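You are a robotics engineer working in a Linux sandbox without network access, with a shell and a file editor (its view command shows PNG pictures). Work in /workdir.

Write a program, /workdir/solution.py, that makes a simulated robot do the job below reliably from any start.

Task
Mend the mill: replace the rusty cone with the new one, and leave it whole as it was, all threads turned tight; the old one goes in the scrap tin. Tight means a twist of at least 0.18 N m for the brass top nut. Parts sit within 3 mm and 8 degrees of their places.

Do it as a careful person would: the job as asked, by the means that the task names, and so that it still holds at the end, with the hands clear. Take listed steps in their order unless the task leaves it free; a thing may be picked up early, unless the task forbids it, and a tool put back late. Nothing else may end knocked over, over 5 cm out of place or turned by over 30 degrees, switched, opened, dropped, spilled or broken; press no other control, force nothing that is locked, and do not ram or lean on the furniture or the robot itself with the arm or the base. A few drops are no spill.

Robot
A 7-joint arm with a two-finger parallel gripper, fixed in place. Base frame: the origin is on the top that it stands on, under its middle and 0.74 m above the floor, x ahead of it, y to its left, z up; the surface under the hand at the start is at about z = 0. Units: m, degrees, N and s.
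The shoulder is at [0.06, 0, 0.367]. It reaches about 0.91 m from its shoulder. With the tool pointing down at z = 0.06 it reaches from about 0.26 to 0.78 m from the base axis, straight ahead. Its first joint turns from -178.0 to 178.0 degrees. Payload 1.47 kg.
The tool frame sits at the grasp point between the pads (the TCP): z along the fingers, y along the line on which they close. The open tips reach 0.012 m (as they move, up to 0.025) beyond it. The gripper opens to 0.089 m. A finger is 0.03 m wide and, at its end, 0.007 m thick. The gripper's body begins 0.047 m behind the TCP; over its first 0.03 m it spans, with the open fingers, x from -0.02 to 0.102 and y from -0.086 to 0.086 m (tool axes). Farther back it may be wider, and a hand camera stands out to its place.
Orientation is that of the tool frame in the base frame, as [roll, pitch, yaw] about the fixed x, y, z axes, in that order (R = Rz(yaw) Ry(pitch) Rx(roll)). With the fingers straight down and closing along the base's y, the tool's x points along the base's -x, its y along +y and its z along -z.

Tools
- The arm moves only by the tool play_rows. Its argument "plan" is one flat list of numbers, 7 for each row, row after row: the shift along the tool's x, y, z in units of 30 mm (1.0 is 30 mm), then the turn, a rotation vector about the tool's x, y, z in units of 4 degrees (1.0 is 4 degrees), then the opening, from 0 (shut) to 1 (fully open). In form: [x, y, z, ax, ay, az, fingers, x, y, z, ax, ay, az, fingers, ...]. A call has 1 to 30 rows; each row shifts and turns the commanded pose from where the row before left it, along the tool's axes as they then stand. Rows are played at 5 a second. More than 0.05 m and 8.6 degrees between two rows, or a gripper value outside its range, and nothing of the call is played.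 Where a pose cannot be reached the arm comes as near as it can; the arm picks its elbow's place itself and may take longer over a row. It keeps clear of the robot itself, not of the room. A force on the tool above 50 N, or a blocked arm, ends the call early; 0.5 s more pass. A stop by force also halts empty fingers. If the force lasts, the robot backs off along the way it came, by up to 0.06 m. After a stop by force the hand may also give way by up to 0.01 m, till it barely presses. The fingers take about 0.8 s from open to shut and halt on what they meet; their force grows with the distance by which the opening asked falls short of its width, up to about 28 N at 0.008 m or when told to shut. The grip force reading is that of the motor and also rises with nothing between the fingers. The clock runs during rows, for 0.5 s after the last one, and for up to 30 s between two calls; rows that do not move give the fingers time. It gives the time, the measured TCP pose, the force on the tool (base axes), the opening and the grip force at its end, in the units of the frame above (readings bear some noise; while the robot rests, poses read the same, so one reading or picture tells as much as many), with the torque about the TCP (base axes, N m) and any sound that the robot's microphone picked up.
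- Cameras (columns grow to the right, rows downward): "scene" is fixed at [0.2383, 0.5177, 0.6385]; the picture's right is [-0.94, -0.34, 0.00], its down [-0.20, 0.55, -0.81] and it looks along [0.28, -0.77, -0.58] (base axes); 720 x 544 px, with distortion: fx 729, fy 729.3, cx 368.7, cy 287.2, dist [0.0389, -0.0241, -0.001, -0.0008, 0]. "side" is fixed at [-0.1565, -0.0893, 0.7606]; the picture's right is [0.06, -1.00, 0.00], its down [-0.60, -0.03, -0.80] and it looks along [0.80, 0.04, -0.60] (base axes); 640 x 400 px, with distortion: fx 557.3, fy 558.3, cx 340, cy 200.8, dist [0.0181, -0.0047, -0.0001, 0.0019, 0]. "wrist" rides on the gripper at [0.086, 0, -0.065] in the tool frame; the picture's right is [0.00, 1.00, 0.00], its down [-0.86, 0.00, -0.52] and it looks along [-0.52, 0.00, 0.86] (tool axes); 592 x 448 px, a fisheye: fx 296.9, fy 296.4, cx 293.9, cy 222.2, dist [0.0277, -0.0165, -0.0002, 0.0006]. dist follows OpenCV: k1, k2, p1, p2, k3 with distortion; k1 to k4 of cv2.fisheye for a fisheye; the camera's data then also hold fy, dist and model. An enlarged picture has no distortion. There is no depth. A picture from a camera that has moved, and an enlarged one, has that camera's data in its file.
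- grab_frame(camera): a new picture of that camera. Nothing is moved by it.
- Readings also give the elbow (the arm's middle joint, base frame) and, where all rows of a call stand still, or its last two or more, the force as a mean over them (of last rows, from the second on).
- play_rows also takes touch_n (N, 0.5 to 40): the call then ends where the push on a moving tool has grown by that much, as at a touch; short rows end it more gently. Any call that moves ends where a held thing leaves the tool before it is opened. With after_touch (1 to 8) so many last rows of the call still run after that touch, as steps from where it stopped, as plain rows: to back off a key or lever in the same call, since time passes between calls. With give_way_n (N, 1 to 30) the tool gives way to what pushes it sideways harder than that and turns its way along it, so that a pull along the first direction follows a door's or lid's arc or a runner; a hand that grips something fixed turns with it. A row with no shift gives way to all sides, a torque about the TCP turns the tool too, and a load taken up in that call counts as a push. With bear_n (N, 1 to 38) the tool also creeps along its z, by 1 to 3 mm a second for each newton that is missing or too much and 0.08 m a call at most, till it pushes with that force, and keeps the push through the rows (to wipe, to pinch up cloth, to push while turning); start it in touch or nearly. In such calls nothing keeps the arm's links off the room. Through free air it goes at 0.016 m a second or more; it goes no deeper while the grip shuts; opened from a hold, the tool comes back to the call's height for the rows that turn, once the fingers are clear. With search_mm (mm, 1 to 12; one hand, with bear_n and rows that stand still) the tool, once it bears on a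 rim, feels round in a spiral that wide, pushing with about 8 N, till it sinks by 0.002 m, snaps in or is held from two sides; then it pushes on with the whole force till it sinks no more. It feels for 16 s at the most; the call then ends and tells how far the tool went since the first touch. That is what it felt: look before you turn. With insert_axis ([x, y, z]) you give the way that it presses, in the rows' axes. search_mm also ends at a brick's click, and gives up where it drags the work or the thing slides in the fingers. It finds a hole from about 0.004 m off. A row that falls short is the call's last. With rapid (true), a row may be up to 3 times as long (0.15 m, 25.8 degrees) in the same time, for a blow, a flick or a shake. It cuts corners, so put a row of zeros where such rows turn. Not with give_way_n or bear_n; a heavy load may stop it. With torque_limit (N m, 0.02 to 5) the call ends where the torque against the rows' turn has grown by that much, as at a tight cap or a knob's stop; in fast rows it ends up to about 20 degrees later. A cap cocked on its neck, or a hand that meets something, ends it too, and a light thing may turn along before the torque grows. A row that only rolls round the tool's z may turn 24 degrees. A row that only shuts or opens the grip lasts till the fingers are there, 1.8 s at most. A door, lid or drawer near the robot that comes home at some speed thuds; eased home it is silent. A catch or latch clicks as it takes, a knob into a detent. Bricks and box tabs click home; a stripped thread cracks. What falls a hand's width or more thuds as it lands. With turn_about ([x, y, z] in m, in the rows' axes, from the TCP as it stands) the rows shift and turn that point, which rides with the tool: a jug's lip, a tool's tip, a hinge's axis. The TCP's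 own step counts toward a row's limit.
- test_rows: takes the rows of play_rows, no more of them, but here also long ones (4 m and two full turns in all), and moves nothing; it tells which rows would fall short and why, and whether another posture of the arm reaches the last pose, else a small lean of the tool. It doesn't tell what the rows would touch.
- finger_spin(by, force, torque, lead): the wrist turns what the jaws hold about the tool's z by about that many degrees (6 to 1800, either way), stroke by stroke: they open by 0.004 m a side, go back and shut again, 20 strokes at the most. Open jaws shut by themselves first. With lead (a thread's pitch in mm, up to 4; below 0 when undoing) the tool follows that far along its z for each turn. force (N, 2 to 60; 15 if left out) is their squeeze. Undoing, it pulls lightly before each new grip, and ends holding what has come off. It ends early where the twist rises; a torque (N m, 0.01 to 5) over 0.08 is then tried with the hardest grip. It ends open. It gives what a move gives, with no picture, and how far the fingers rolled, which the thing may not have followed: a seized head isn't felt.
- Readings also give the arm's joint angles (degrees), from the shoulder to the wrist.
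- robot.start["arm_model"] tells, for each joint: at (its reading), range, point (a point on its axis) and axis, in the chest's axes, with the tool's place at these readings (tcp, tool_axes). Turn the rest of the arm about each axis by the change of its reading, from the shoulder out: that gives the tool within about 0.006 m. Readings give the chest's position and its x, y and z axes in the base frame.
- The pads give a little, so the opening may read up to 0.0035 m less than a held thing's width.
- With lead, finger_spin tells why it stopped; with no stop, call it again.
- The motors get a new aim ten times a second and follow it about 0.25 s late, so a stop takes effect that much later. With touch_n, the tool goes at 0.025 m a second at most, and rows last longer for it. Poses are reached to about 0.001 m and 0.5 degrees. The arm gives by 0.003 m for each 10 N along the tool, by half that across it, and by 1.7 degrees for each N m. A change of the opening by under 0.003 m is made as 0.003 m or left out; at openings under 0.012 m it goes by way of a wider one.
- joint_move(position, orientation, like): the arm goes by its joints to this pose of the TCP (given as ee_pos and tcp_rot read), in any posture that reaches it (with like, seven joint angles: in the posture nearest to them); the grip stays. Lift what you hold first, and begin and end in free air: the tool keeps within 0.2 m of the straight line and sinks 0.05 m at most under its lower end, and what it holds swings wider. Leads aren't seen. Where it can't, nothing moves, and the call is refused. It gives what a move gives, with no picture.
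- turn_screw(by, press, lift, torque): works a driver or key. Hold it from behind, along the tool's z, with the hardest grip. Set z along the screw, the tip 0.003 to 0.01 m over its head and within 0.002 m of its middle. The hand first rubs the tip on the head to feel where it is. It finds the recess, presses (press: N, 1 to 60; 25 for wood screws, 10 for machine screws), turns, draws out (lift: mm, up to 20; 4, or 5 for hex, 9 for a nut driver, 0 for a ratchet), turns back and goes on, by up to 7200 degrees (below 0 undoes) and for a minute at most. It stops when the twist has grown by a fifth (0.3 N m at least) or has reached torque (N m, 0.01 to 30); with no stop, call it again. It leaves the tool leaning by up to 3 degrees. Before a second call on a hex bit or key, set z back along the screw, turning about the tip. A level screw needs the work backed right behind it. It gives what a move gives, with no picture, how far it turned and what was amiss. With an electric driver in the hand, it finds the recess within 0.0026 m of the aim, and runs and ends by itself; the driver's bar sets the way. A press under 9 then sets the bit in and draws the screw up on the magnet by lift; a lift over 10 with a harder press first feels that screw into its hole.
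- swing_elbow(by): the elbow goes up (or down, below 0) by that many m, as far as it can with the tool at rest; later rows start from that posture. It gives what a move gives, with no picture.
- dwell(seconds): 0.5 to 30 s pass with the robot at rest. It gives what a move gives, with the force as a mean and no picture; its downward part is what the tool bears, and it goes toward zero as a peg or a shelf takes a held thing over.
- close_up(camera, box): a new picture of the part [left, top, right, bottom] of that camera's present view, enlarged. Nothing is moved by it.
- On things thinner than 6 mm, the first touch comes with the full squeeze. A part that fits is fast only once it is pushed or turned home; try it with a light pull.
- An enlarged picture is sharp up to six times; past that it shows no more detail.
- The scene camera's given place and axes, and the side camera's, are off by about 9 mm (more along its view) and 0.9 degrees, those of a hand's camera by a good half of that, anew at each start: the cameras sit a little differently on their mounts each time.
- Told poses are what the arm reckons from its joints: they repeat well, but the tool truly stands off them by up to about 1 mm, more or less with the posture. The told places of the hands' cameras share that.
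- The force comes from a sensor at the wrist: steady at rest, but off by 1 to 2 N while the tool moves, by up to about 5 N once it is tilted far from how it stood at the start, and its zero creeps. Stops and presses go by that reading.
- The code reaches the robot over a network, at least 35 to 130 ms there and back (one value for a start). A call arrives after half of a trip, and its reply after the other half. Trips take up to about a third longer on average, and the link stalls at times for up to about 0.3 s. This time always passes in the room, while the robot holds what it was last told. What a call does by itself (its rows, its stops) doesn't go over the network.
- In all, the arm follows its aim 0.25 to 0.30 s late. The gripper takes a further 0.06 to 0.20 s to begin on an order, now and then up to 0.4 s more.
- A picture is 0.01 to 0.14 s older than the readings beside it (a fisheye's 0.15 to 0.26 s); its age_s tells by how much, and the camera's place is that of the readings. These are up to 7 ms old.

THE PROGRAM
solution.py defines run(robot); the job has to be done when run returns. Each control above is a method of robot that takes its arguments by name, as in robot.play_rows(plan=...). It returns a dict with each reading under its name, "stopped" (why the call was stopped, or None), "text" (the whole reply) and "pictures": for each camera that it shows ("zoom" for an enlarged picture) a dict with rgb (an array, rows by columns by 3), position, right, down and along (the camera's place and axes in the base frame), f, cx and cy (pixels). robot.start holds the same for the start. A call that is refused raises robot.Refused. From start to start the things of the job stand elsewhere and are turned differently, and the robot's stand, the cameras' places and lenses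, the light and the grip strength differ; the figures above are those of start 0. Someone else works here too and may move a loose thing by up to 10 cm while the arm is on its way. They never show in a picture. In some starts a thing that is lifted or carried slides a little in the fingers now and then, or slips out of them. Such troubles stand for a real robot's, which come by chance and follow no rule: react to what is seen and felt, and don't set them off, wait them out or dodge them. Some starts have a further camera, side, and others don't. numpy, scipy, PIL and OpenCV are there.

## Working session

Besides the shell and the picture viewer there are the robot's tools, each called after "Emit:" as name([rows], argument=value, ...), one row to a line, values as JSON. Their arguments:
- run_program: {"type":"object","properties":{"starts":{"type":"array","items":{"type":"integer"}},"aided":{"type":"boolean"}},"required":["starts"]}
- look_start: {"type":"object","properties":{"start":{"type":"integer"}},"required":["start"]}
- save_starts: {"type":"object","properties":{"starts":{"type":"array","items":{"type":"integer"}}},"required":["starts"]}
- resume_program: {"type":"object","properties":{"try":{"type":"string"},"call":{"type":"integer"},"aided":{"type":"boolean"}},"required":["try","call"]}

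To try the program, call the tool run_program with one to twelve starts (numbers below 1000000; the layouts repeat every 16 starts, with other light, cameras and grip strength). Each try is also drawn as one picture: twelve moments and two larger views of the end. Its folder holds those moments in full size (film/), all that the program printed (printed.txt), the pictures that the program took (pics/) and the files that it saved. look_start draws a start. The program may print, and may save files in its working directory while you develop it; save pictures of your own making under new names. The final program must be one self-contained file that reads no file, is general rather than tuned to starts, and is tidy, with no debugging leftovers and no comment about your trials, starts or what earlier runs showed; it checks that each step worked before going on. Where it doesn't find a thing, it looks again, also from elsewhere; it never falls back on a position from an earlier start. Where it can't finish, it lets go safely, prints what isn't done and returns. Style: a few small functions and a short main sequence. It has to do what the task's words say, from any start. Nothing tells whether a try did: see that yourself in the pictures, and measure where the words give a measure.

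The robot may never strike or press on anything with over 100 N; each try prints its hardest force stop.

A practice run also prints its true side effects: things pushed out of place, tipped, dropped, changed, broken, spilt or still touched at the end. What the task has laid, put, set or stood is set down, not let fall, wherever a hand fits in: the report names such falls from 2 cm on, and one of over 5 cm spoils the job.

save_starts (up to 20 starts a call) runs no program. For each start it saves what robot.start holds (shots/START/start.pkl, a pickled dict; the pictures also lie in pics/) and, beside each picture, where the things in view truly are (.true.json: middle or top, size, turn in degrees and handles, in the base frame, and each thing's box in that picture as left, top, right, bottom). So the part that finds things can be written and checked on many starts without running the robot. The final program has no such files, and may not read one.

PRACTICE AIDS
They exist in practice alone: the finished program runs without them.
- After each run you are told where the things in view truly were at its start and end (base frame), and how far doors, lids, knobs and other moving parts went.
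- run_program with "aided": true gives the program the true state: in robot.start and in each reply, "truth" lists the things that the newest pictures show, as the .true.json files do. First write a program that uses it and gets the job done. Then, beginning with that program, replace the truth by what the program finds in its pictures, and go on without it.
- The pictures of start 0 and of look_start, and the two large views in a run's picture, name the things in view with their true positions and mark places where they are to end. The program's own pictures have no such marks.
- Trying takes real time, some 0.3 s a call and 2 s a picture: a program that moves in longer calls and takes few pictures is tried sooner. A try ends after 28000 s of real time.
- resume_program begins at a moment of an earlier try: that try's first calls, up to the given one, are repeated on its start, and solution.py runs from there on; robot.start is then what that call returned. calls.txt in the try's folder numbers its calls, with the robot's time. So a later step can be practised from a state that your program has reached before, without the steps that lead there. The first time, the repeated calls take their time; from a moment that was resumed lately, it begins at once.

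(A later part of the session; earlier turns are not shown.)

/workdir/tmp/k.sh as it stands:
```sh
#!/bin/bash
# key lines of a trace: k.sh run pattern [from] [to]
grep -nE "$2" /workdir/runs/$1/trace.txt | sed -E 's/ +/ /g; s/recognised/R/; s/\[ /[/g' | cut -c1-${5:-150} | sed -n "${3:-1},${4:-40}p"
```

Emit:
run_program(starts=[39,40,41,42,46,47], aided=true)

```text
start 39: the program ran to its end; ended at 713 s after 193 calls; force stops 0; side effects: none; picture: runs/020_start39/film.png
truly, at the start (base frame, m): pimento mill middle [0.38, -0.501, 0.081], turned -82.0 degrees; new cone middle [0.316, -0.632, 0.026], turned 50.0 degrees; mill crank middle [0.384, -0.533, 0.155], turned -82.0 degrees; brass top nut middle [0.38, -0.501, 0.161], turned -82.0 degrees; rusty cone middle [0.38, -0.501, 0.112], turned -82.0 degrees; scrap tin top [0.181, -0.509, 0.004], turned 46.0 degrees; coconut grater leaflet middle [0.584, -0.07, 0.133], turned -90.0 degrees; grater drum middle [0.37, -0.258, 0.046], turned -90.0 degrees; crank grip middle [0.29, -0.25, 0.023], turned -90.0 degrees; green grater base middle [0.32, -0.105, 0.023], turned -90.0 degrees; grater crank middle [0.308, -0.34, 0.016], turned 0.0 degrees; thumb nut middle [0.212, -0.286, 0.012], turned -90.0 degrees
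truly, at the end (base frame, m): pimento mill middle [0.38, -0.501, 0.081], turned -82.0 degrees; new cone middle [0.38, -0.5, 0.112], turned 27.0 degrees; mill crank middle [0.385, -0.533, 0.155], turned -81.0 degrees; brass top nut middle [0.38, -0.501, 0.161], turned 118.0 degrees; rusty cone middle [0.181, -0.51, 0.03], turned -164.0 degrees; scrap tin top [0.181, -0.509, 0.004], turned 46.0 degrees; scrap tin middle [0.181, -0.509, 0.011], turned 46.0 degrees; wooden pusher middle [0.165, -0.352, 0.035], turned -90.0 degrees; grater crank middle [0.308, -0.34, 0.016], turned 0.0 degrees; thumb nut middle [0.212, -0.286, 0.012], turned -90.0 degrees; thumb nut middle [0.15, -0.286, 0.012], turned -90.0 degrees; crank grip middle [0.29, -0.25, 0.023], turned -90.0 degrees; lock pin middle [0.178, -0.225, 0.009], turned -90.0 degrees; grater drum middle [0.37, -0.258, 0.046], turned -90.0 degrees; pimento mill leaflet middle [0.582, -0.524, 0.133], turned -90.0 degrees

start 40: the program ran to its end; ended at 785 s after 209 calls; force stops 0; side effects: none; picture: runs/020_start40/film.png
truly, at the start (base frame, m): pimento mill middle [0.332, -0.474, 0.081], turned -81.0 degrees; new cone middle [0.211, -0.66, 0.026], turned -101.0 degrees; mill crank middle [0.338, -0.506, 0.155], turned -81.0 degrees; brass top nut middle [0.332, -0.474, 0.161], turned -81.0 degrees; rusty cone middle [0.332, -0.474, 0.112], turned -81.0 degrees; scrap tin top [0.123, -0.557, 0.004], turned -77.0 degrees; coconut grater leaflet middle [0.584, -0.02, 0.133], turned -90.0 degrees; grater drum middle [0.37, -0.208, 0.046], turned -90.0 degrees; crank grip middle [0.29, -0.2, 0.023], turned -90.0 degrees; green grater base middle [0.32, -0.055, 0.023], turned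 -90.0 degrees; grater crank middle [0.308, -0.29, 0.016], turned 0.0 degrees; thumb nut middle [0.212, -0.236, 0.012], turned -90.0 degrees; pimento mill leaflet middle [0.531, -0.472, 0.133], turned -89.0 degrees; lock pin middle [0.178, -0.175, 0.009], turned -90.0 degrees
truly, at the end (base frame, m): pimento mill middle [0.332, -0.473, 0.081], turned -81.0 degrees; new cone middle [0.333, -0.473, 0.112], turned 173.0 degrees; mill crank middle [0.337, -0.505, 0.155], turned -81.0 degrees; brass top nut middle [0.332, -0.473, 0.161], turned 78.0 degrees; rusty cone middle [0.122, -0.557, 0.03], turned 172.0 degrees; scrap tin top [0.123, -0.557, 0.004], turned -77.0 degrees; scrap tin middle [0.123, -0.557, 0.011], turned -77.0 degrees; wooden pusher middle [0.165, -0.302, 0.035], turned -90.0 degrees; thumb nut middle [0.15, -0.236, 0.012], turned -90.0 degrees; grater crank middle [0.308, -0.29, 0.016], turned 0.0 degrees; thumb nut middle [0.212, -0.236, 0.012], turned -90.0 degrees; pimento mill leaflet middle [0.531, -0.472, 0.133], turned -89.0 degrees

start 41: the program ran to its end; ended at 712 s after 189 calls; force stops 0; side effects: none; picture: runs/020_start41/film.png
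truly, at the start (base frame, m): pimento mill middle [0.387, -0.444, 0.081], turned -107.0 degrees; new cone middle [0.074, -0.564, 0.026], turned 14.0 degrees; mill crank middle [0.377, -0.476, 0.155], turned -107.0 degrees; brass top nut middle [0.387, -0.444, 0.161], turned -107.0 degrees; rusty cone middle [0.387, -0.445, 0.112], turned -107.0 degrees; scrap tin top [0.222, -0.419, 0.004], turned -46.0 degrees; grater drum middle [0.42, -0.208, 0.046], turned -90.0 degrees; coconut grater leaflet middle [0.634, -0.02, 0.133], turned -90.0 degrees; crank grip middle [0.34, -0.2, 0.023], turned -90.0 degrees; green grater base middle [0.37, -0.055, 0.023], turned -90.0 degrees; grater crank middle [0.358, -0.29, 0.016], turned 0.0 degrees
truly, at the end (base frame, m): pimento mill middle [0.387, -0.444, 0.081], turned -107.0 degrees; new cone middle [0.387, -0.444, 0.112], turned 45.0 degrees; mill crank middle [0.378, -0.476, 0.155], turned -107.0 degrees; brass top nut middle [0.387, -0.444, 0.161], turned 88.0 degrees; rusty cone middle [0.22, -0.418, 0.03], turned 164.0 degrees; scrap tin top [0.222, -0.419, 0.004], turned -46.0 degrees; scrap tin middle [0.222, -0.419, 0.011], turned -46.0 degrees; wooden pusher middle [0.215, -0.302, 0.035], turned -90.0 degrees; thumb nut middle [0.2, -0.236, 0.012], turned -90.0 degrees; thumb nut middle [0.262, -0.236, 0.012], turned -90.0 degrees; grater crank middle [0.358, -0.29, 0.016], turned 0.0 degrees; crank grip middle [0.34, -0.2, 0.023], turned -90.0 degrees; lock pin middle [0.228, -0.175, 0.009], turned -90.0 degrees; grater drum middle [0.42, -0.208, 0.046], turned -90.0 degrees; pimento mill leaflet middle [0.621, -0.47, 0.133], turned -89.0 degrees

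start 42: the program ran to its end; ended at 1608 s after 378 calls; force stops 0; side effects: none; picture: runs/020_start42/film.png
truly, at the start (base frame, m): pimento mill middle [0.37, -0.41, 0.081], turned -75.0 degrees; new cone middle [0.205, -0.481, 0.026], turned -50.0 degrees; mill crank middle [0.379, -0.442, 0.155], turned -75.0 degrees; brass top nut middle [0.37, -0.41, 0.161], turned -75.0 degrees; rusty cone middle [0.371, -0.41, 0.112], turned -75.0 degrees; scrap tin top [0.03, -0.503, 0.004], turned 171.0 degrees; scrap tin middle [0.03, -0.503, 0.011], turned 171.0 degrees; wooden pusher middle [0.165, -0.252, 0.035], turned -90.0 degrees; thumb nut middle [0.15, -0.186, 0.012], turned -90.0 degrees; grater crank middle [0.308, -0.24, 0.016], turned 0.0 degrees; thumb nut middle [0.212, -0.186, 0.012], turned -90.0 degrees
truly, at the end (base frame, m): pimento mill middle [0.369, -0.409, 0.081], turned -74.0 degrees; new cone middle [0.369, -0.409, 0.112], turned -61.0 degrees; mill crank middle [0.378, -0.44, 0.155], turned -74.0 degrees; brass top nut middle [0.369, -0.409, 0.161], turned 17.0 degrees; rusty cone middle [0.028, -0.504, 0.03], turned 150.0 degrees; scrap tin top [0.03, -0.503, 0.004], turned 171.0 degrees; scrap tin middle [0.03, -0.503, 0.011], turned 171.0 degrees; wooden pusher middle [0.165, -0.252, 0.035], turned -90.0 degrees; thumb nut middle [0.15, -0.186, 0.012], turned -90.0 degrees; thumb nut middle [0.212, -0.186, 0.012], turned -90.0 degrees
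Trouble: the new cone is not on the shaft
Trouble: the crank did not sit in its place
Trouble: the crank did not sit in its place

start 46: the program ran to its end; ended at 1261 s after 301 calls; force stops 0; side effects: none; picture: runs/020_start46/film.png
truly, at the start (base frame, m): pimento mill middle [0.388, -0.501, 0.081], turned -76.0 degrees; new cone middle [0.05, -0.486, 0.026], turned -37.0 degrees; mill crank middle [0.395, -0.533, 0.155], turned -76.0 degrees; brass top nut middle [0.388, -0.501, 0.161], turned -76.0 degrees; rusty cone middle [0.388, -0.501, 0.112], turned -76.0 degrees; scrap tin top [0.203, -0.492, 0.004], turned -75.0 degrees; grater drum middle [0.42, -0.158, 0.046], turned -90.0 degrees; grater crank middle [0.358, -0.24, 0.016], turned 0.0 degrees; crank grip middle [0.34, -0.15, 0.023], turned -90.0 degrees; wooden pusher middle [0.215, -0.252, 0.035], turned -90.0 degrees; thumb nut middle [0.262, -0.186, 0.012], turned -90.0 degrees; pimento mill leaflet middle [0.602, -0.436, 0.133], turned -91.0 degrees; thumb nut middle [0.2, -0.186, 0.012], turned -90.0 degrees
truly, at the end (base frame, m): pimento mill middle [0.388, -0.5, 0.081], turned -76.0 degrees; new cone middle [0.388, -0.5, 0.112], turned 19.0 degrees; mill crank middle [0.396, -0.531, 0.155], turned -77.0 degrees; brass top nut middle [0.388, -0.5, 0.161], turned -131.0 degrees; rusty cone middle [0.203, -0.492, 0.03], turned 169.0 degrees; scrap tin top [0.203, -0.492, 0.004], turned -75.0 degrees; scrap tin middle [0.203, -0.492, 0.011], turned -75.0 degrees; wooden pusher middle [0.215, -0.252, 0.035], turned -90.0 degrees; grater crank middle [0.358, -0.24, 0.016], turned 0.0 degrees; thumb nut middle [0.2, -0.186, 0.012], turned -90.0 degrees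; thumb nut middle [0.262, -0.186, 0.012], turned -90.0 degrees; pimento mill leaflet middle [0.602, -0.436, 0.133], turned -91.0 degrees; crank grip middle [0.34, -0.15, 0.023], turned -90.0 degrees; lock pin middle [0.229, -0.125, 0.009], turned -90.0 degrees
Trouble: the crank did not sit in its place

start 47: the program ran to its end; ended at 1082 s after 329 calls; force stops 0; side effects: none; picture: runs/020_start47/film.png
truly, at the start (base frame, m): pimento mill middle [0.351, -0.439, 0.081], turned -95.0 degrees; new cone middle [0.238, -0.703, 0.026], turned -60.0 degrees; mill crank middle [0.348, -0.472, 0.155], turned -95.0 degrees; brass top nut middle [0.351, -0.439, 0.161], turned -95.0 degrees; rusty cone middle [0.351, -0.439, 0.112], turned -95.0 degrees; scrap tin top [0.207, -0.552, 0.004], turned 87.0 degrees; grater drum middle [0.37, -0.258, 0.046], turned -90.0 degrees; coconut grater leaflet middle [0.584, -0.07, 0.133], turned -90.0 degrees; crank grip middle [0.29, -0.25, 0.023], turned -90.0 degrees; green grater base middle [0.32, -0.105, 0.023], turned -90.0 degrees; grater crank middle [0.308, -0.34, 0.016], turned 0.0 degrees; thumb nut middle [0.212, -0.286, 0.012], turned -90.0 degrees; lock pin middle [0.178, -0.225, 0.009], turned -90.0 degrees; thumb nut middle [0.15, -0.286, 0.012], turned -90.0 degrees; wooden pusher middle [0.165, -0.352, 0.035], turned -90.0 degrees; coconut chunk middle [0.175, -0.035, 0.012], turned -78.0 degrees
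truly, at the end (base frame, m): pimento mill middle [0.351, -0.439, 0.081], turned -95.0 degrees; new cone middle [0.351, -0.439, 0.112], turned 130.0 degrees; mill crank middle [0.349, -0.471, 0.155], turned -94.0 degrees; brass top nut middle [0.351, -0.439, 0.161], turned 117.0 degrees; rusty cone middle [0.208, -0.554, 0.03], turned 145.0 degrees; scrap tin top [0.207, -0.552, 0.004], turned 87.0 degrees; scrap tin middle [0.207, -0.552, 0.011], turned 87.0 degrees; wooden pusher middle [0.165, -0.352, 0.035], turned -90.0 degrees; grater crank middle [0.308, -0.34, 0.016], turned 0.0 degrees; thumb nut middle [0.212, -0.286, 0.012], turned -90.0 degrees; thumb nut middle [0.15, -0.286, 0.012], turned -90.0 degrees; pimento mill leaflet middle [0.552, -0.531, 0.133], turned -85.0 degrees; crank grip middle [0.29, -0.25, 0.023], turned -90.0 degrees; grater drum middle [0.37, -0.258, 0.046], turned -90.0 degrees; lock pin middle [0.178, -0.225, 0.009], turned -90.0 degrees
Trouble: the part slipped out of the fingers
Trouble: the part slipped out of the fingers
```

```bash
cd /workdir; for r in 020_start42 020_start46; do echo $r; tmp/k.sh $r '== (put|scrap|tight|fetch|surv|rumm)|!!|see_held|see_on_shaft|finger|bear_n' 8 80 165; done
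```

```text
020_start42
66:51 271s finger by=-900 force=30 lead=-1.25 [370.3 -409.7 183.6] y-52 l-0 F [-0.1 0.1 -0.5] w39.1 j [-67 20 15 117 -8 44 -175] -900.0 
68:53 342s finger by=-900 force=30 lead=-1.25 [370.3 -409.7 186.2] y-230 l-0 F [-0.1 0.2 0. ] w39.7 j [-35 20 -19 117 9 44 -9] -601.0 
70:55 406s finger by=-900 force=30 lead=-1.25 [370.2 -410. 186.4] y89 l-0 F [-0.2 0.4 -0.6] w40.0 j [-28 21 -26 117 13 45 28] -322.0 
72:57 477s finger by=-900 force=30 lead=-1.25 [370.7 -409.8 187.7] y22 l0 F [-0.4 0.2 -0.8] w38.7 j [-16 24 -39 116 21 46 90] -522.0 
74:59 519s finger by=-900 force=30 lead=-1.25 [370.6 -409.7 192.7] y-38 l-0 F [-0.3 0. -1.2] w26.0 j [-97 26 48 116 -27 49 -176] -482.0 it has come off its thread an
80: see_held top nut True like 0.66 [0.9 0.1 27.7] lean -0.0 err [-1.1 -0.1 1. ] y-69 t0
89:== put_aside crank cpu25 mb283
97: see_on_shaft crank like 0.67 dz2.3 [378.1 -442.1 152.9] y-74.1 t7.4 err [-1.9 0.9 0.9] y-74 t7
107: see_held crank True like 0.68 [-1.2 -0. 28.5] lean 7.2 err [0. 0.7 -1.9] y-154 t6
116:== scrap rusty cone cpu33 mb283
124: see_on_shaft rusty cone like 0.63 dz0.3 [369. -409.4 112.3] y-0.0 t0.0 err [-1. 0.6 0.3] y-74 t0
140: see_held rusty cone True like 0.76 [0.5 -0. 53.1] lean -0.8 err [0.9 -0.6 0.1] y150 t0
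156:== put_on new cone cpu34 mb283
157:== fetch new cone cpu34 mb283
177: see_held new cone True like 0.59 [-0. -0. 52.1] lean -1.0 err [-0.2 0.7 0.6] y-60 t0
190: see_on_shaft new cone like 0.24 dzNone None 
191:!! TROUBLE the new cone is not on the shaft
196:== survey new cone cpu36 mb283
197:== rummage new cone cpu36 mb283
208: see_on_shaft new cone like 0.45 dz0.2 [369.1 -409.3 112.2] y0.0 t0.0 err [-0.9 0.7 0.2] y-59 t0
210:== put_on new cone cpu36 mb283
211:== put_on crank cpu36 mb283
212:== fetch crank cpu36 mb283
222:== survey crank cpu37 mb283
250: see_held crank True like 0.67 [-0.2 0. 25. ] lean -0.1 err [-0.5 -0. 0.8] y-74 t0
263: see_on_shaft crank like 0.65 dz2.1 [378.5 -442.1 153. ] y-74.2 t6.9 err [-1.5 0.9 1. ] y-74 t7
264:== put_on top nut cpu63 mb287
265:== fetch top nut cpu63 mb287
285: see_held top nut True like 0.59 [0.1 0. 26.9] lean 0.1 err [-0.1 -0.2 0.7] y-59 t0
288:== tighten cpu64 mb287
289:208 868s finger by=900 force=30 lead=1.25 torque=0.27 [369.3 -409.8 182.8] y-258 l-1 F [0.1 0.3 -0.7] w41.2 j [-42 19 -12 118 6 42 20] 900.0 
290:209 930s finger by=900 force=30 lead=1.25 torque=0.27 [369.4 -410.6 179.8] y-258 l-1 F [-0.4 0.6 -0.7] w40.9 j [-31 21 -23 118 13 42 16] 900.0 
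291:210 967s finger by=900 force=30 lead=1.25 torque=0.27 [369.1 -409.9 178.8] y-226 l-1 F [-0.1 0.9 -0.8] w40.9 j [-35 20 -19 118 11 42 -15] 376.0 the twist at the 
301: see_on_shaft top nut like 0.67 dz-0.2 [368.5 -409.3 161.4] y-0.0 t0.0 err [-1.5 0.7 0.4] y-70 t0
309: see_on_shaft crank like 0.38 dz11.8 [378.1 -442.3 161.8] y-73.6 t8.7 err [-0.9 -1.3 6.8] y-73 t0
310:== put_aside top nut cpu71 mb287
318: see_on_shaft top nut like 0.67 dz0.1 [368.6 -409.1 161.7] y-0.0 t0.0 err [-1.4 0.9 0.7] y-70 t0
323:234 1084s finger by=-900 force=30 lead=-1.25 [370. -409.4 180.5] y-74 l-0 F [0. 1. -0.8] w40.0 j [-56 20 3 117 -2 44 -157] -871.0 
325:236 1159s finger by=-900 force=30 lead=-1.25 [369.5 -409.8 185.5] y-75 l-0 F [0.5 1. -0.2] w39.1 j [-55 19 2 117 0 44 -158] -900.0 
327:238 1204s finger by=-900 force=30 lead=-1.25 [370.1 -409.2 191. ] y-74 l0 F [0.5 1.2 -1.1] w25.7 j [-54 18 2 117 -1 45 -158] -540.0 it has come off its thread an
332: see_held top nut True like 0.75 [0.5 0. 25.2] lean -0.0 err [0.6 0.5 2.3] y7 t1
341:== put_aside crank cpu72 mb287
349: see_on_shaft crank like 0.45 dz0.3 [377.2 -441.1 154.4] y-73.7 t3.2 err [-2.8 0.9 2.4] y-72 t8
359: see_held crank True like 0.54 [-1.4 -0.3 25.7] lean 9.3 err [0.2 1.4 -2.6] y-153 t7
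368:!! TROUBLE the crank did not sit in its place
374:== put_on new cone cpu79 mb287
375:== put_on crank cpu79 mb287
376:== fetch crank cpu79 mb287
397: see_held crank True like 0.69 [0.7 -0. 24.3] lean -1.7 err [-0.4 -0.8 2.7] y-73 t0
409: see_on_shaft crank like 0.60 dz5.9 [377.9 -442. 155.4] y-74.2 t9.1 err [-1.1 1. 3.4] y-73 t8
410:== put_aside crank cpu86 mb287
418: see_on_shaft crank like 0.63 dz2.4 [377.9 -442.1 153.1] y-73.7 t7.4 err [-1.1 0.9 1.1] y-73 t8
428: see_held crank True like 0.63 [-0.7 -0.1 29. ] lean 7.4 err [0.2 0.4 -1.2] y-155 t7
437:!! TROUBLE the crank did not sit in its place
443:== put_on new cone cpu93 mb288
444:== put_on crank cpu93 mb288
445:== fetch crank cpu93 mb288
466: see_held crank True like 0.69 [0.2 -0. 25.7] lean -0.5 err [-1.1 0.1 0.7] y-73 t0
478: see_on_shaft crank like 0.64 dz1.8 [377.8 -441.7 152.6] y-74.9 t7.1 err [-1.2 0.3 0.6] y-74 t7
479:== put_on top nut cpu101 mb292
480:== fetch top nut cpu101 mb292
500: see_held top nut True like 0.60 [0.9 -0. 25.9] lean 0.1 err [0.5 -0.4 1.3] y30 t0
503:== tighten cpu101 mb292
504:358 1480s finger by=900 force=30 lead=1.25 torque=0.27 [369.3 -409. 183.8] y-259 l-0 F [0.3 1.3 0. ] w39.1 j [-30 21 -24 117 10 45 19] 900.0 
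505:359 1544s finger by=900 force=30 lead=1.25 torque=0.27 [369.2 -409. 181.4] y-259 l-0 F [0.3 1.2 0. ] w39.1 j [-28 22 -26 117 12 45 19] 900.0 
506:360 1580s finger by=900 force=30 lead=1.25 torque=0.27 [369.1 -409.1 180.8] y87 l-1 F [0.4 1.3 -0.1] w39.1 j [-25 22 -28 117 13 44 31] 353.0 the twist at the wri
516: see_on_shaft top nut like 0.68 dz-0.8 [367.6 -408.8 160.7] y-0.0 t0.0 err [-1.4 0.2 -0.3] y17 t0
524: see_on_shaft crank like 0.47 dz0.8 [376.5 -440.4 156.1] y-74.3 t0.7 err [-1.5 -0.4 1.1] y-74 t0
020_start46
60:46 260s finger by=-900 force=30 lead=-1.25 [387.6 -500.9 184.3] y-55 l-0 F [-0.3 -0.1 -0.7] w39.2 j [-69 35 15 94 -11 53 -174] -900.0 
62:48 306s finger by=-900 force=30 lead=-1.25 [387.8 -501.1 191.3] y-55 l-0 F [-0.2 0.3 -1.1] w25.6 j [-69 34 14 94 -10 54 -175] -540.0 it has come off its thread an
68: see_held top nut True like 0.69 [-0.1 0. 27. ] lean 0.3 err [-0.6 -0.4 0.2] y167 t0
77:== put_aside crank cpu25 mb275
85: see_on_shaft crank like 0.67 dz1.4 [395. -534.5 152.5] y-76.4 t6.6 err [-1. -0.5 0.5] y-76 t7
95: see_held crank True like 0.74 [-0.5 -0. 25.9] lean 6.1 err [-0.2 -0.5 1.3] y-1 t7
104:== scrap rusty cone cpu33 mb275
112: see_on_shaft rusty cone like 0.62 dz0.8 [386.8 -501.8 112.8] y-0.0 t0.0 err [-1.2 -0.8 0.8] y-76 t0
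125: see_held rusty cone True like 0.66 [0.7 -0.1 51.4] lean 0.1 err [-0.4 -0.4 0.8] y169 t0
141:== put_on new cone cpu34 mb275
142:== fetch new cone cpu34 mb275
162: see_held new cone True like 0.74 [1.3 0.1 51.9] lean -0.4 err [-0.6 -0. -0. ] y16 t0
175: see_on_shaft new cone like 0.46 dz0.7 [387.3 -501.8 112.7] y0.0 t0.0 err [-0.7 -0.8 0.7] y18 t0
176:== put_on crank cpu36 mb275
177:== fetch crank cpu36 mb275
198: see_held crank True like 0.69 [-0.7 -0. 26.7] lean 0.4 err [-0.6 0.5 0.1] y-76 t0
201:146 486s play_r bear_n=8 search_mm=3 [386.9 -500. 164.5] y-255 l-1 F [2.1 -1.5 -2. ] w22.8 j [-43 35 -16 97 13 48 11] stopped in row 5: it sank and bears again, 
203: see_held crank True like 0.52 [-0.8 0. 27.2] lean 1.1 err [-1.2 0.3 -0.5] y-75 t1
215: see_on_shaft crank like 0.69 dz2.2 [395.3 -534.4 152.8] y-75.9 t7.4 err [-0.7 -0.4 0.8] y-75 t7
216:== put_on top nut cpu47 mb275
217:== fetch top nut cpu47 mb275
237: see_held top nut True like 0.65 [-0.8 -0. 26.2] lean 0.2 err [-0.4 -0.7 0.2] y116 t0
240:== tighten cpu47 mb275
241:173 592s finger by=900 force=30 lead=1.25 torque=0.27 [387.3 -500.6 181.4] y-262 l-0 F [0.3 -0.1 -1.1] w41.2 j [-38 36 -22 95 16 52 15] 900.0 
242:174 654s finger by=900 force=30 lead=1.25 torque=0.27 [387.2 -500.9 180.7] y-263 l-0 F [-0.4 0. -1. ] w41.2 j [-40 35 -21 96 16 51 15] 900.0 
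243:175 692s finger by=900 force=30 lead=1.25 torque=0.27 [387.4 -501.3 180.2] y-259 l-0 F [0.1 0. -1.2] w41.2 j [-40 35 -20 95 16 52 12] 387.0 the twist at the wris
253: see_on_shaft top nut like 0.75 dz-0.6 [387.1 -501.2 161. ] y-0.0 t0.0 err [-0.9 -0.2 -0. ] y103 t0
261: see_on_shaft crank like 0.37 dz11.6 [393.5 -534.9 161.8] y-78.3 t8.6 err [-1.5 -2.9 6.8] y-78 t0
262:== put_aside top nut cpu53 mb275
270: see_on_shaft top nut like 0.76 dz0.0 [387.1 -501.6 161.6] y0.0 t0.0 err [-0.9 -0.6 0.6] y103 t0
275:199 806s finger by=-900 force=30 lead=-1.25 [387.4 -500.6 181.7] y-55 l-1 F [0.2 -0.1 -1.2] w40.0 j [-69 35 15 94 -11 53 -175] -891.0 
277:201 882s finger by=-900 force=30 lead=-1.25 [387.6 -500.6 183.9] y-54 l-1 F [0.3 0.1 -1. ] w39.2 j [-68 35 14 94 -11 53 -176] -900.0 
279:203 928s finger by=-900 force=30 lead=-1.25 [386.8 -500.7 191.5] y-54 l-0 F [0.3 0. -1.7] w25.6 j [-69 34 15 94 -11 53 -176] -540.0 it has come off its thread an
285: see_held top nut True like 0.71 [-0.9 0.1 27.9] lean -0.0 err [0.3 0.5 -0.7] y-14 t1
294:== put_aside crank cpu55 mb275
302: see_on_shaft crank like 0.60 dz1.8 [393.8 -534.5 153.1] y-78.3 t6.3 err [-1.2 -0.5 1.1] y-78 t7
312: see_held crank True like 0.64 [-0.9 -0.1 27.1] lean 6.8 err [0.7 -0.4 0.2] y-146 t7
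321:!! TROUBLE the crank did not sit in its place
327:== put_on new cone cpu62 mb275
328:== put_on crank cpu62 mb275
329:== fetch crank cpu62 mb275
350: see_held crank True like 0.71 [0.8 -0. 26.3] lean 0.2 err [-0.3 -0.4 0.7] y-75 t0
363: see_on_shaft crank like 0.68 dz2.1 [395.6 -533.4 152.5] y-75.2 t7.8 err [-1.4 -0.4 0.5] y-75 t7
364:== put_on top nut cpu70 mb275
365:== fetch top nut cpu70 mb275
388: see_held top nut True like 0.69 [-0.2 -0. 26.1] lean 0.2 err [-0.5 -0.6 0.2] y-117 t0
391:== tighten cpu71 mb275
392:281 1135s finger by=900 force=30 lead=1.25 torque=0.27 [388.2 -499.9 183. ] y-262 l-1 F [0.3 0. -1.3] w39.2 j [-41 35 -18 96 12 51 18] 900.0 
393:282 1197s finger by=900 force=30 lead=1.25 torque=0.27 [388. -499.7 180. ] y-262 l-2 F [0.8 0.3 -0.9] w39.2 j [-39 35 -21 97 14 50 18] 900.0 
394:283 1235s finger by=900 force=30 lead=1.25 torque=0.27 [388.4 -500. 178.8] y-241 l-1 F [0.3 0. -1. ] w39.2 j [-42 34 -17 96 11 50 -2] 387.0 the twist at the wris
404: see_on_shaft top nut like 0.78 dz0.2 [387.4 -500.7 161.8] y-0.0 t0.0 err [-0.6 -0.7 0.8] y-131 t0
412: see_on_shaft crank like 0.52 dz-1.7 [395.2 -532.4 153.8] y-75.6 t1.9 err [-0.8 -1.4 -1.2] y-77 t0
```

```bash
cd /workdir && sed -n '58,76p' runs/020_start42/trace.txt | sed -E 's/ +/ /g' | cut -c1-260; echo; grep -h "finger" runs/020_start*/trace.txt | sed -E 's/ +/ /g' | grep "by=-900" | sed -E 's/.*lead=-1.25 //; s/F \[[^]]*\]//; s/j \[[^]]*\]//' | cut -c1-110; grep -h "finger" runs/020_start39/trace.txt | tail -1; tmp/k.sh 020_start47 '== (put|scrap|tight|fetch|surv|rumm|set)|!!|see_held|see_on_shaft|bear_n|left the' 1 80 150
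```

```text
45 pic 19 close_up
 see_on_shaft top nut like 0.69 dz-1.1 [ 369.4 -409.7 160.5] y-0.0 t0.0 err [-0.6 0.3 -0.5] y-75 t0
 plan_grasp top nut t0 y-225 l-0 pt[0. 0. 7.] w26 at[ 0. 0. 20.]
46 119s play_r [ 369.8 -409.4 250.5] y-225 l0 F [-0.3 0.4 -0.1] w41.8 j [-49 13 -4 114 1 53 -8] 
47 120s play_r [ 369.1 -409.5 227.6] y-225 l0 F [-0.1 0.3 -0.2] w41.8 j [-52 15 0 115 0 50 -7] 
48 123s play_r touch_n=6 [ 369.3 -409.8 177.3] y-225 l0 F [ 0.2 0.6 -0.3] w41.8 j [-52 20 -1 118 0 43 -8] 
49 196s finger by=-900 force=30 lead=-1.25 [ 370.2 -410.1 180.2] y-45 l0 F [-0.2 0.4 -0.2] w40.0 j [ -85 23 34 117 -18 44 -175] -900.0 
50 197s play_r [ 369.8 -410.2 180.2] y-46 l0 F [-0.2 0.3 -0.3] w43.1 j [ -84 23 33 117 -18 44 -175] 
51 271s finger by=-900 force=30 lead=-1.25 [ 370.3 -409.7 183.6] y-52 l-0 F [-0.1 0.1 -0.5] w39.1 j [ -67 20 15 117 -8 44 -175] -900.0 
52 272s play_r [ 369.3 -410. 183.5] y-52 l-0 F [-0.1 0.1 -0.5] w41.8 j [ -67 20 15 117 -8 44 -176] 
53 342s finger by=-900 force=30 lead=-1.25 [ 370.3 -409.7 186.2] y-230 l-0 F [-0.1 0.2 0. ] w39.7 j [-35 20 -19 117 9 44 -9] -601.0 
54 343s play_r [ 369.3 -409.7 185.3] y-230 l-0 F [ 0.1 0.5 -0.1] w42.8 j [-35 20 -19 117 9 44 -9] 
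55 406s finger by=-900 force=30 lead=-1.25 [ 370.2 -410. 186.4] y89 l-0 F [-0.2 0.4 -0.6] w40.0 j [-28 21 -26 117 13 45 28] -322.0 
56 407s play_r [ 370.2 -410. 186.3] y89 l-0 F [-0.2 0.3 -0.8] w43.1 j [-28 21 -26 117 13 45 28] 
57 477s finger by=-900 force=30 lead=-1.25 [ 370.7 -409.8 187.7] y22 l0 F [-0.4 0.2 -0.8] w38.7 j [-16 24 -39 116 21 46 90] -522.0 
58 478s play_r [ 368.9 -409.4 185.6] y22 l-0 F [-0.3 0. -0.5] w41.8 j [-16 24 -39 117 21 46 91] 
59 519s finger by=-900 force=30 lead=-1.25 [ 370.6 -409.7 192.7] y-38 l-0 F [-0.3 0. -1.2] w26.0 j [ -97 26 48 116 -27 49 -176] -482.0 it has come off its thread and is still held
60 520s play_r touch_n=15 [ 370.5 -409.7 192.7] y-38 l-0 F [-0.2 0.2 -1.4] w26.0 j [ -97 26 48 116 -27 48 -176] 
== set_down cpu25 mb283

[ 380. -500.2 182.4] y-60 l-0  w41.0  -900.0 
[ 380.1 -500.2 184.5] y-61 l0  w39.1  -900.0 
[ 379.9 -500.9 191.8] y-52 l0  w25.5  -550.0 it has come off its thread and is still held
[ 332.5 -473.9 177.8] y-60 l0  w41.2  -900.0 
[ 332.8 -473.8 182.6] y-50 l-0  w39.2  -730.0 
[ 332.1 -474.3 189.7] y-50 l-0  w25.6  -720.0 it has come off its thread and is still held
[ 387.2 -444.1 181.2] y-45 l-0  w40.0  -900.0 
[ 387.7 -444.2 184. ] y-45 l-0  w39.1  -900.0 
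[ 387.1 -444.2 191.1] y-44 l-0  w25.7  -540.0 it has come off its thread and is still held
[ 370.2 -410.1 180.2] y-45 l0  w40.0  -900.0 
[ 370.3 -409.7 183.6] y-52 l-0  w39.1  -900.0 
[ 370.3 -409.7 186.2] y-230 l-0  w39.7  -601.0 
[ 370.2 -410. 186.4] y89 l-0  w40.0  -322.0 
[ 370.7 -409.8 187.7] y22 l0  w38.7  -522.0 
[ 370.6 -409.7 192.7] y-38 l-0  w26.0  -482.0 it has come off its thread and is still held
[ 370. -409.4 180.5] y-74 l-0  w40.0  -871.0 
[ 369.5 -409.8 185.5] y-75 l-0  w39.1  -900.0 
[ 370.1 -409.2 191. ] y-74 l0  w25.7  -540.0 it has come off its thread and is still held
[ 387.2 -501. 180.9] y-55 l-1  w40.0  -891.0 
[ 387.6 -500.9 184.3] y-55 l-0  w39.2  -900.0 
[ 387.8 -501.1 191.3] y-55 l-0  w25.6  -540.0 it has come off its thread and is still held
[ 387.4 -500.6 181.7] y-55 l-1  w40.0  -891.0 
[ 387.6 -500.6 183.9] y-54 l-1  w39.2  -900.0 
[ 386.8 -500.7 191.5] y-54 l-0  w25.6  -540.0 it has come off its thread and is still held
[ 350.7 -438.8 181.4] y-46 l-0  w40.7  -900.0 
[ 350.5 -438.5 184.8] y-46 l-0  w40.7  -900.0 
[ 351.3 -438.9 191.5] y-46 l-0  w26.9  -540.0 it has come off its thread and is still held
175 684s finger by=900 force=30 lead=1.25 torque=0.27 [ 380.2 -500.3  177.9] y-218 l-1 F [0.6 0.2 0.3] w38.8 j [-46  33 -13  98   8  49 -24] 366.0 the twist at the wrist rose to the torque asked for
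4:== survey mill cpu0 mb107
23: see_on_shaft crank like 0.55 dz-0.2 [348.4 -472.4 155. ] y-95.0 t0.3 err [0.4 -0.4 -0. ] y-95 t0
25:== survey scrap tin cpu18 mb271
37:== survey new cone cpu21 mb271
77:== put_aside top nut cpu27 mb352
86: see_on_shaft top nut like 0.63 dz0.2 [351.3 -439.7 161.8] y-0.0 t0.0 err [0.3 -0.7 0.8] y-95 t0
97:== set_down cpu28 mb352
101: see_held top nut True like 0.61 [-0.7 0. 27.8] lean 0.2 err [0.5 -0.3 0.3] y124 t0
110:== put_aside crank cpu28 mb352
119: see_on_shaft crank like 0.74 dz0.4 [348.6 -473.6 151.2] y-94.7 t7.2 err [0.6 -0.6 -0.8] y-95 t7
126:== set_down cpu34 mb352
130: see_held crank True like 0.77 [-0.4 0. 25.7] lean 6.1 err [0.3 0.1 -0.3] y-16 t7
139:== scrap rusty cone cpu36 mb352
147: see_on_shaft rusty cone like 0.59 dz-0.0 [351.3 -439.9 112. ] y-0.0 t0.0 err [0.3 -0.9 -0. ] y-95 t0
158:== set_down cpu37 mb352
161: see_held rusty cone True like 0.63 [0.3 -0.2 50.8] lean 1.0 err [-0. 0.3 0.8] y145 t0
177:== put_on new cone cpu38 mb352
178:== fetch new cone cpu38 mb352
193:== set_down cpu41 mb352
194:146 524s play_r [222.8 -691. 201.9] y-221 l-28 F [1.2 -0.7 0.1] w0.0 j [-109 48 37 87 -14 31 -36] stopped in row 4: the held thing left the tool
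195:!! TROUBLE the part slipped out of the fingers
200:== survey new cone cpu41 mb352
213:== put_on new cone cpu49 mb352
214:== fetch new cone cpu49 mb352
230:== set_down cpu50 mb352
234: see_held new cone True like 0.45 [-35.8 0.1 4.1] lean 118.0 err [-0.2 0.1 -0.3] y105 t119
240:== survey new cone cpu50 mb352
269:== set_down cpu60 mb352
272: see_held new cone True like 0.62 [-25.1 0.7 37.5] lean 61.9 err [-1. -0.4 1.3] y105 t62
279:== survey new cone cpu61 mb352
306:226 725s play_r touch_n=15 [-35.4 -404.2 81.3] y83 l0 F [-0.1 0.2 0.1] w0.0 j [-79 22 -21 139 21 22 -22] stopped in row 2: the held thing left the
307:!! TROUBLE the part slipped out of the fingers
312:== survey new cone cpu69 mb352
325:== put_on new cone cpu76 mb352
326:== fetch new cone cpu76 mb352
349: see_held new cone True like 0.66 [0.5 0. 50.5] lean -0.1 err [-0.3 -1.2 0.1] y129 t0
362: see_on_shaft new cone like 0.40 dz-1.4 [351.5 -439.9 110.6] y-0.0 t0.0 err [0.5 0.1 -1.4] y130 t0
363:== put_on crank cpu78 mb352
364:== fetch crank cpu78 mb352
385: see_held crank True like 0.68 [-0.3 0. 26.5] lean 5.4 err [0.8 -0.1 -1.7] y-94 t4
389:283 846s play_r bear_n=8 search_mm=3 [350.7 -438. 164.1] y86 l-6 F [0.7 0.9 0.6] w22.8 j [-42 22 -14 120 3 35 37] stopped in row 5: it sank and be
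391: see_held crank True like 0.65 [-0.2 0. 25.3] lean 5.4 err [0.5 -1. 0.9] y-94 t0
402: see_on_shaft crank like 0.71 dz0.9 [348.8 -474. 151.6] y-94.2 t7.3 err [0.8 -1. -0.4] y-94 t7
403:== put_on top nut cpu88 mb352
404:== fetch top nut cpu88 mb352
424: see_held top nut True like 0.68 [-0.1 -0. 26.5] lean -0.0 err [-0.2 -1.7 1.1] y127 t0
427:== tighten cpu88 mb352
440: see_on_shaft top nut like 0.66 dz0.4 [351.4 -439.9 162. ] y0.0 t0.0 err [0.4 -0.9 1. ] y117 t0
448: see_on_shaft crank like 0.56 dz-1.3 [348.8 -472.1 154.2] y-94.2 t1.0 err [-0.2 -1.1 -0.8] y-94 t0
```

```bash
cd /workdir && sed -n '25,76p;177,194p' runs/020_start47/trace.txt | grep -v " pic " | sed -E 's/ +/ /g; s/F \[[^]]*\]//; s/j \[[^]]*\]//' | cut -c1-160; grep -c grab_frame runs/020_*/trace.txt
```

```text
== survey scrap tin cpu18 mb271
20 59s play_r [ 268.9 -360. 359.3] y7 l-0  w88.8  
22 64s play_r [ 268.6 -360.4 359.6] y-233 l-0  w88.8  
24 69s play_r [ 268.1 -360.6 359.4] y-113 l-0  w88.8  
26 74s play_r [ 269.4 -360.3 358.9] y-163 l-0  w88.8  
28 78s play_r [ 269. -360.4 359.1] y-78 l0  w88.8  
 recognised scrap tin True like 0.73 tint [ 7 10] [ 207.5 -550.7 21.8] y-1.2 t0.0 err [ 0.5 1.3 10.8] y87 t0
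== survey new cone cpu21 mb271
30 88s play_r [ 269.5 -360. 358.5] y77 l0  w88.8  
31 88s play_r [ 269.5 -360. 358.6] y77 l-0  w88.8  
33 93s play_r [ 268.8 -360.4 358.4] y-173 l0  w88.8  
 recognised new cone False like 0.22 tint [15 64] [ 211.2 -285. 26. ] y-0.0 t0.0 err [-26.8 418. 0. ] y-60 t0
35 97s play_r [ 269. -360.4 358.3] y-265 l0  w88.8  
37 102s play_r [ 269. -360.2 358.7] y-155 l0  w88.8  
 recognised new cone False like 0.24 tint [21 81] [ 148. -285.9 26. ] y0.0 t0.0 err [-90. 417.1 0. ] y-60 t0
39 108s play_r [ 268.9 -360.2 358.5] y25 l0  w88.8  
41 113s play_r [ 269.5 -359.9 358.7] y-226 l0  w88.8  
 recognised new cone False like 0.29 tint [23 41] [ 290.5 -250.6 26. ] y0.0 t0.0 err [ 52.5 452.4 -0. ] y-60 t0
43 118s play_r [ 269.3 -360. 358.6] y20 l0  w88.8  
45 123s play_r [ 269.4 -360.1 358.3] y-230 l0  w88.8  
 recognised new cone False like 0.17 tint [8 9] [ 276.1 -343.5 26. ] y-0.0 t0.0 err [ 38.1 359.5 0. ] y-60 t0
47 128s play_r [ 268.9 -360.1 358.3] y-12 l0  w88.8  
49 133s play_r [ 269.3 -360. 359.3] y-261 l0  w88.8  
 recognised new cone False like 0.16 tint [6 7] [ 379.8 -272.6 26. ] y0.0 t0.0 err [141.8 430.4 -0. ] y-60 t0
51 137s play_r [ 124.9 -568.1 358.9] y-18 l-0  w88.8  
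53 143s play_r [ 124.9 -568.6 359. ] y-258 l0  w88.8  
55 148s play_r [ 124.2 -567.9 359.1] y-138 l0  w88.8  
57 153s play_r [ 125.1 -568. 357.9] y-105 l0  w88.8  
59 160s play_r [ 125.3 -568. 357.7] y43 l-0  w88.8  
60 162s play_r [ 125.4 -568. 357.7] y5 l0  w88.8  
 recognised new cone True like 0.70 tint [31 36] [ 238.8 -704.3 26. ] y0.0 t0.0 err [ 0.8 -1.3 -0. ] y-60 t0
== gather cpu27 mb352
== put_on new cone cpu38 mb352
== fetch new cone cpu38 mb352
 plan_grasp new cone t0 y-225 l-28 pt[ 0. 0. 40.] w18 at[ 0. 0. 12.]
137 507s play_r [ 233.3 -683. 249.7] y-225 l0  w33.6  
 recognised new cone True like 0.64 tint [19 20] [ 238.6 -704.3 26. ] y8.0 t0.0 err [ 0.6 -1.3 -0. ] y-60 t0
 plan_grasp new cone t0 y-232 l-28 pt[ 0. 0. 40.] w18 at[ 0. 0. 12.]
139 511s play_r [ 220.8 -681.1 249.8] y-232 l-28  w33.6  
140 513s play_r [ 220.4 -680.8 94. ] y-232 l-28  w33.6  
 recognised new cone True like 0.78 tint [28 27] [ 238.1 -704. 26. ] y4.0 t0.0 err [ 0.1 -1. -0. ] y-60 t0
 plan_grasp new cone t0 y-221 l-28 pt[ 0. 0. 40.] w18 at[ 0. 0. 12.]
142 515s play_r [ 216.1 -684.9 94.5] y-221 l-28  w33.6  
143 518s play_r touch_n=6 [ 233.5 -699.2 49.6] y-221 l-28  w33.6  
144 520s play_r [ 233.9 -699.3 50.9] y-221 l-28  w17.9  
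145 522s play_r touch_n=15 [ 223.4 -690.5 76.7] y-221 l-28  w17.7  
== set_down cpu41 mb352
146 524s play_r [ 222.8 -691. 201.9] y-221 l-28  w0.0  stopped in row 4: the held thing left the tool
runs/020_start39/trace.txt:7
runs/020_start40/trace.txt:10
runs/020_start41/trace.txt:7
runs/020_start42/trace.txt:10
runs/020_start46/trace.txt:7
runs/020_start47/trace.txt:22
```

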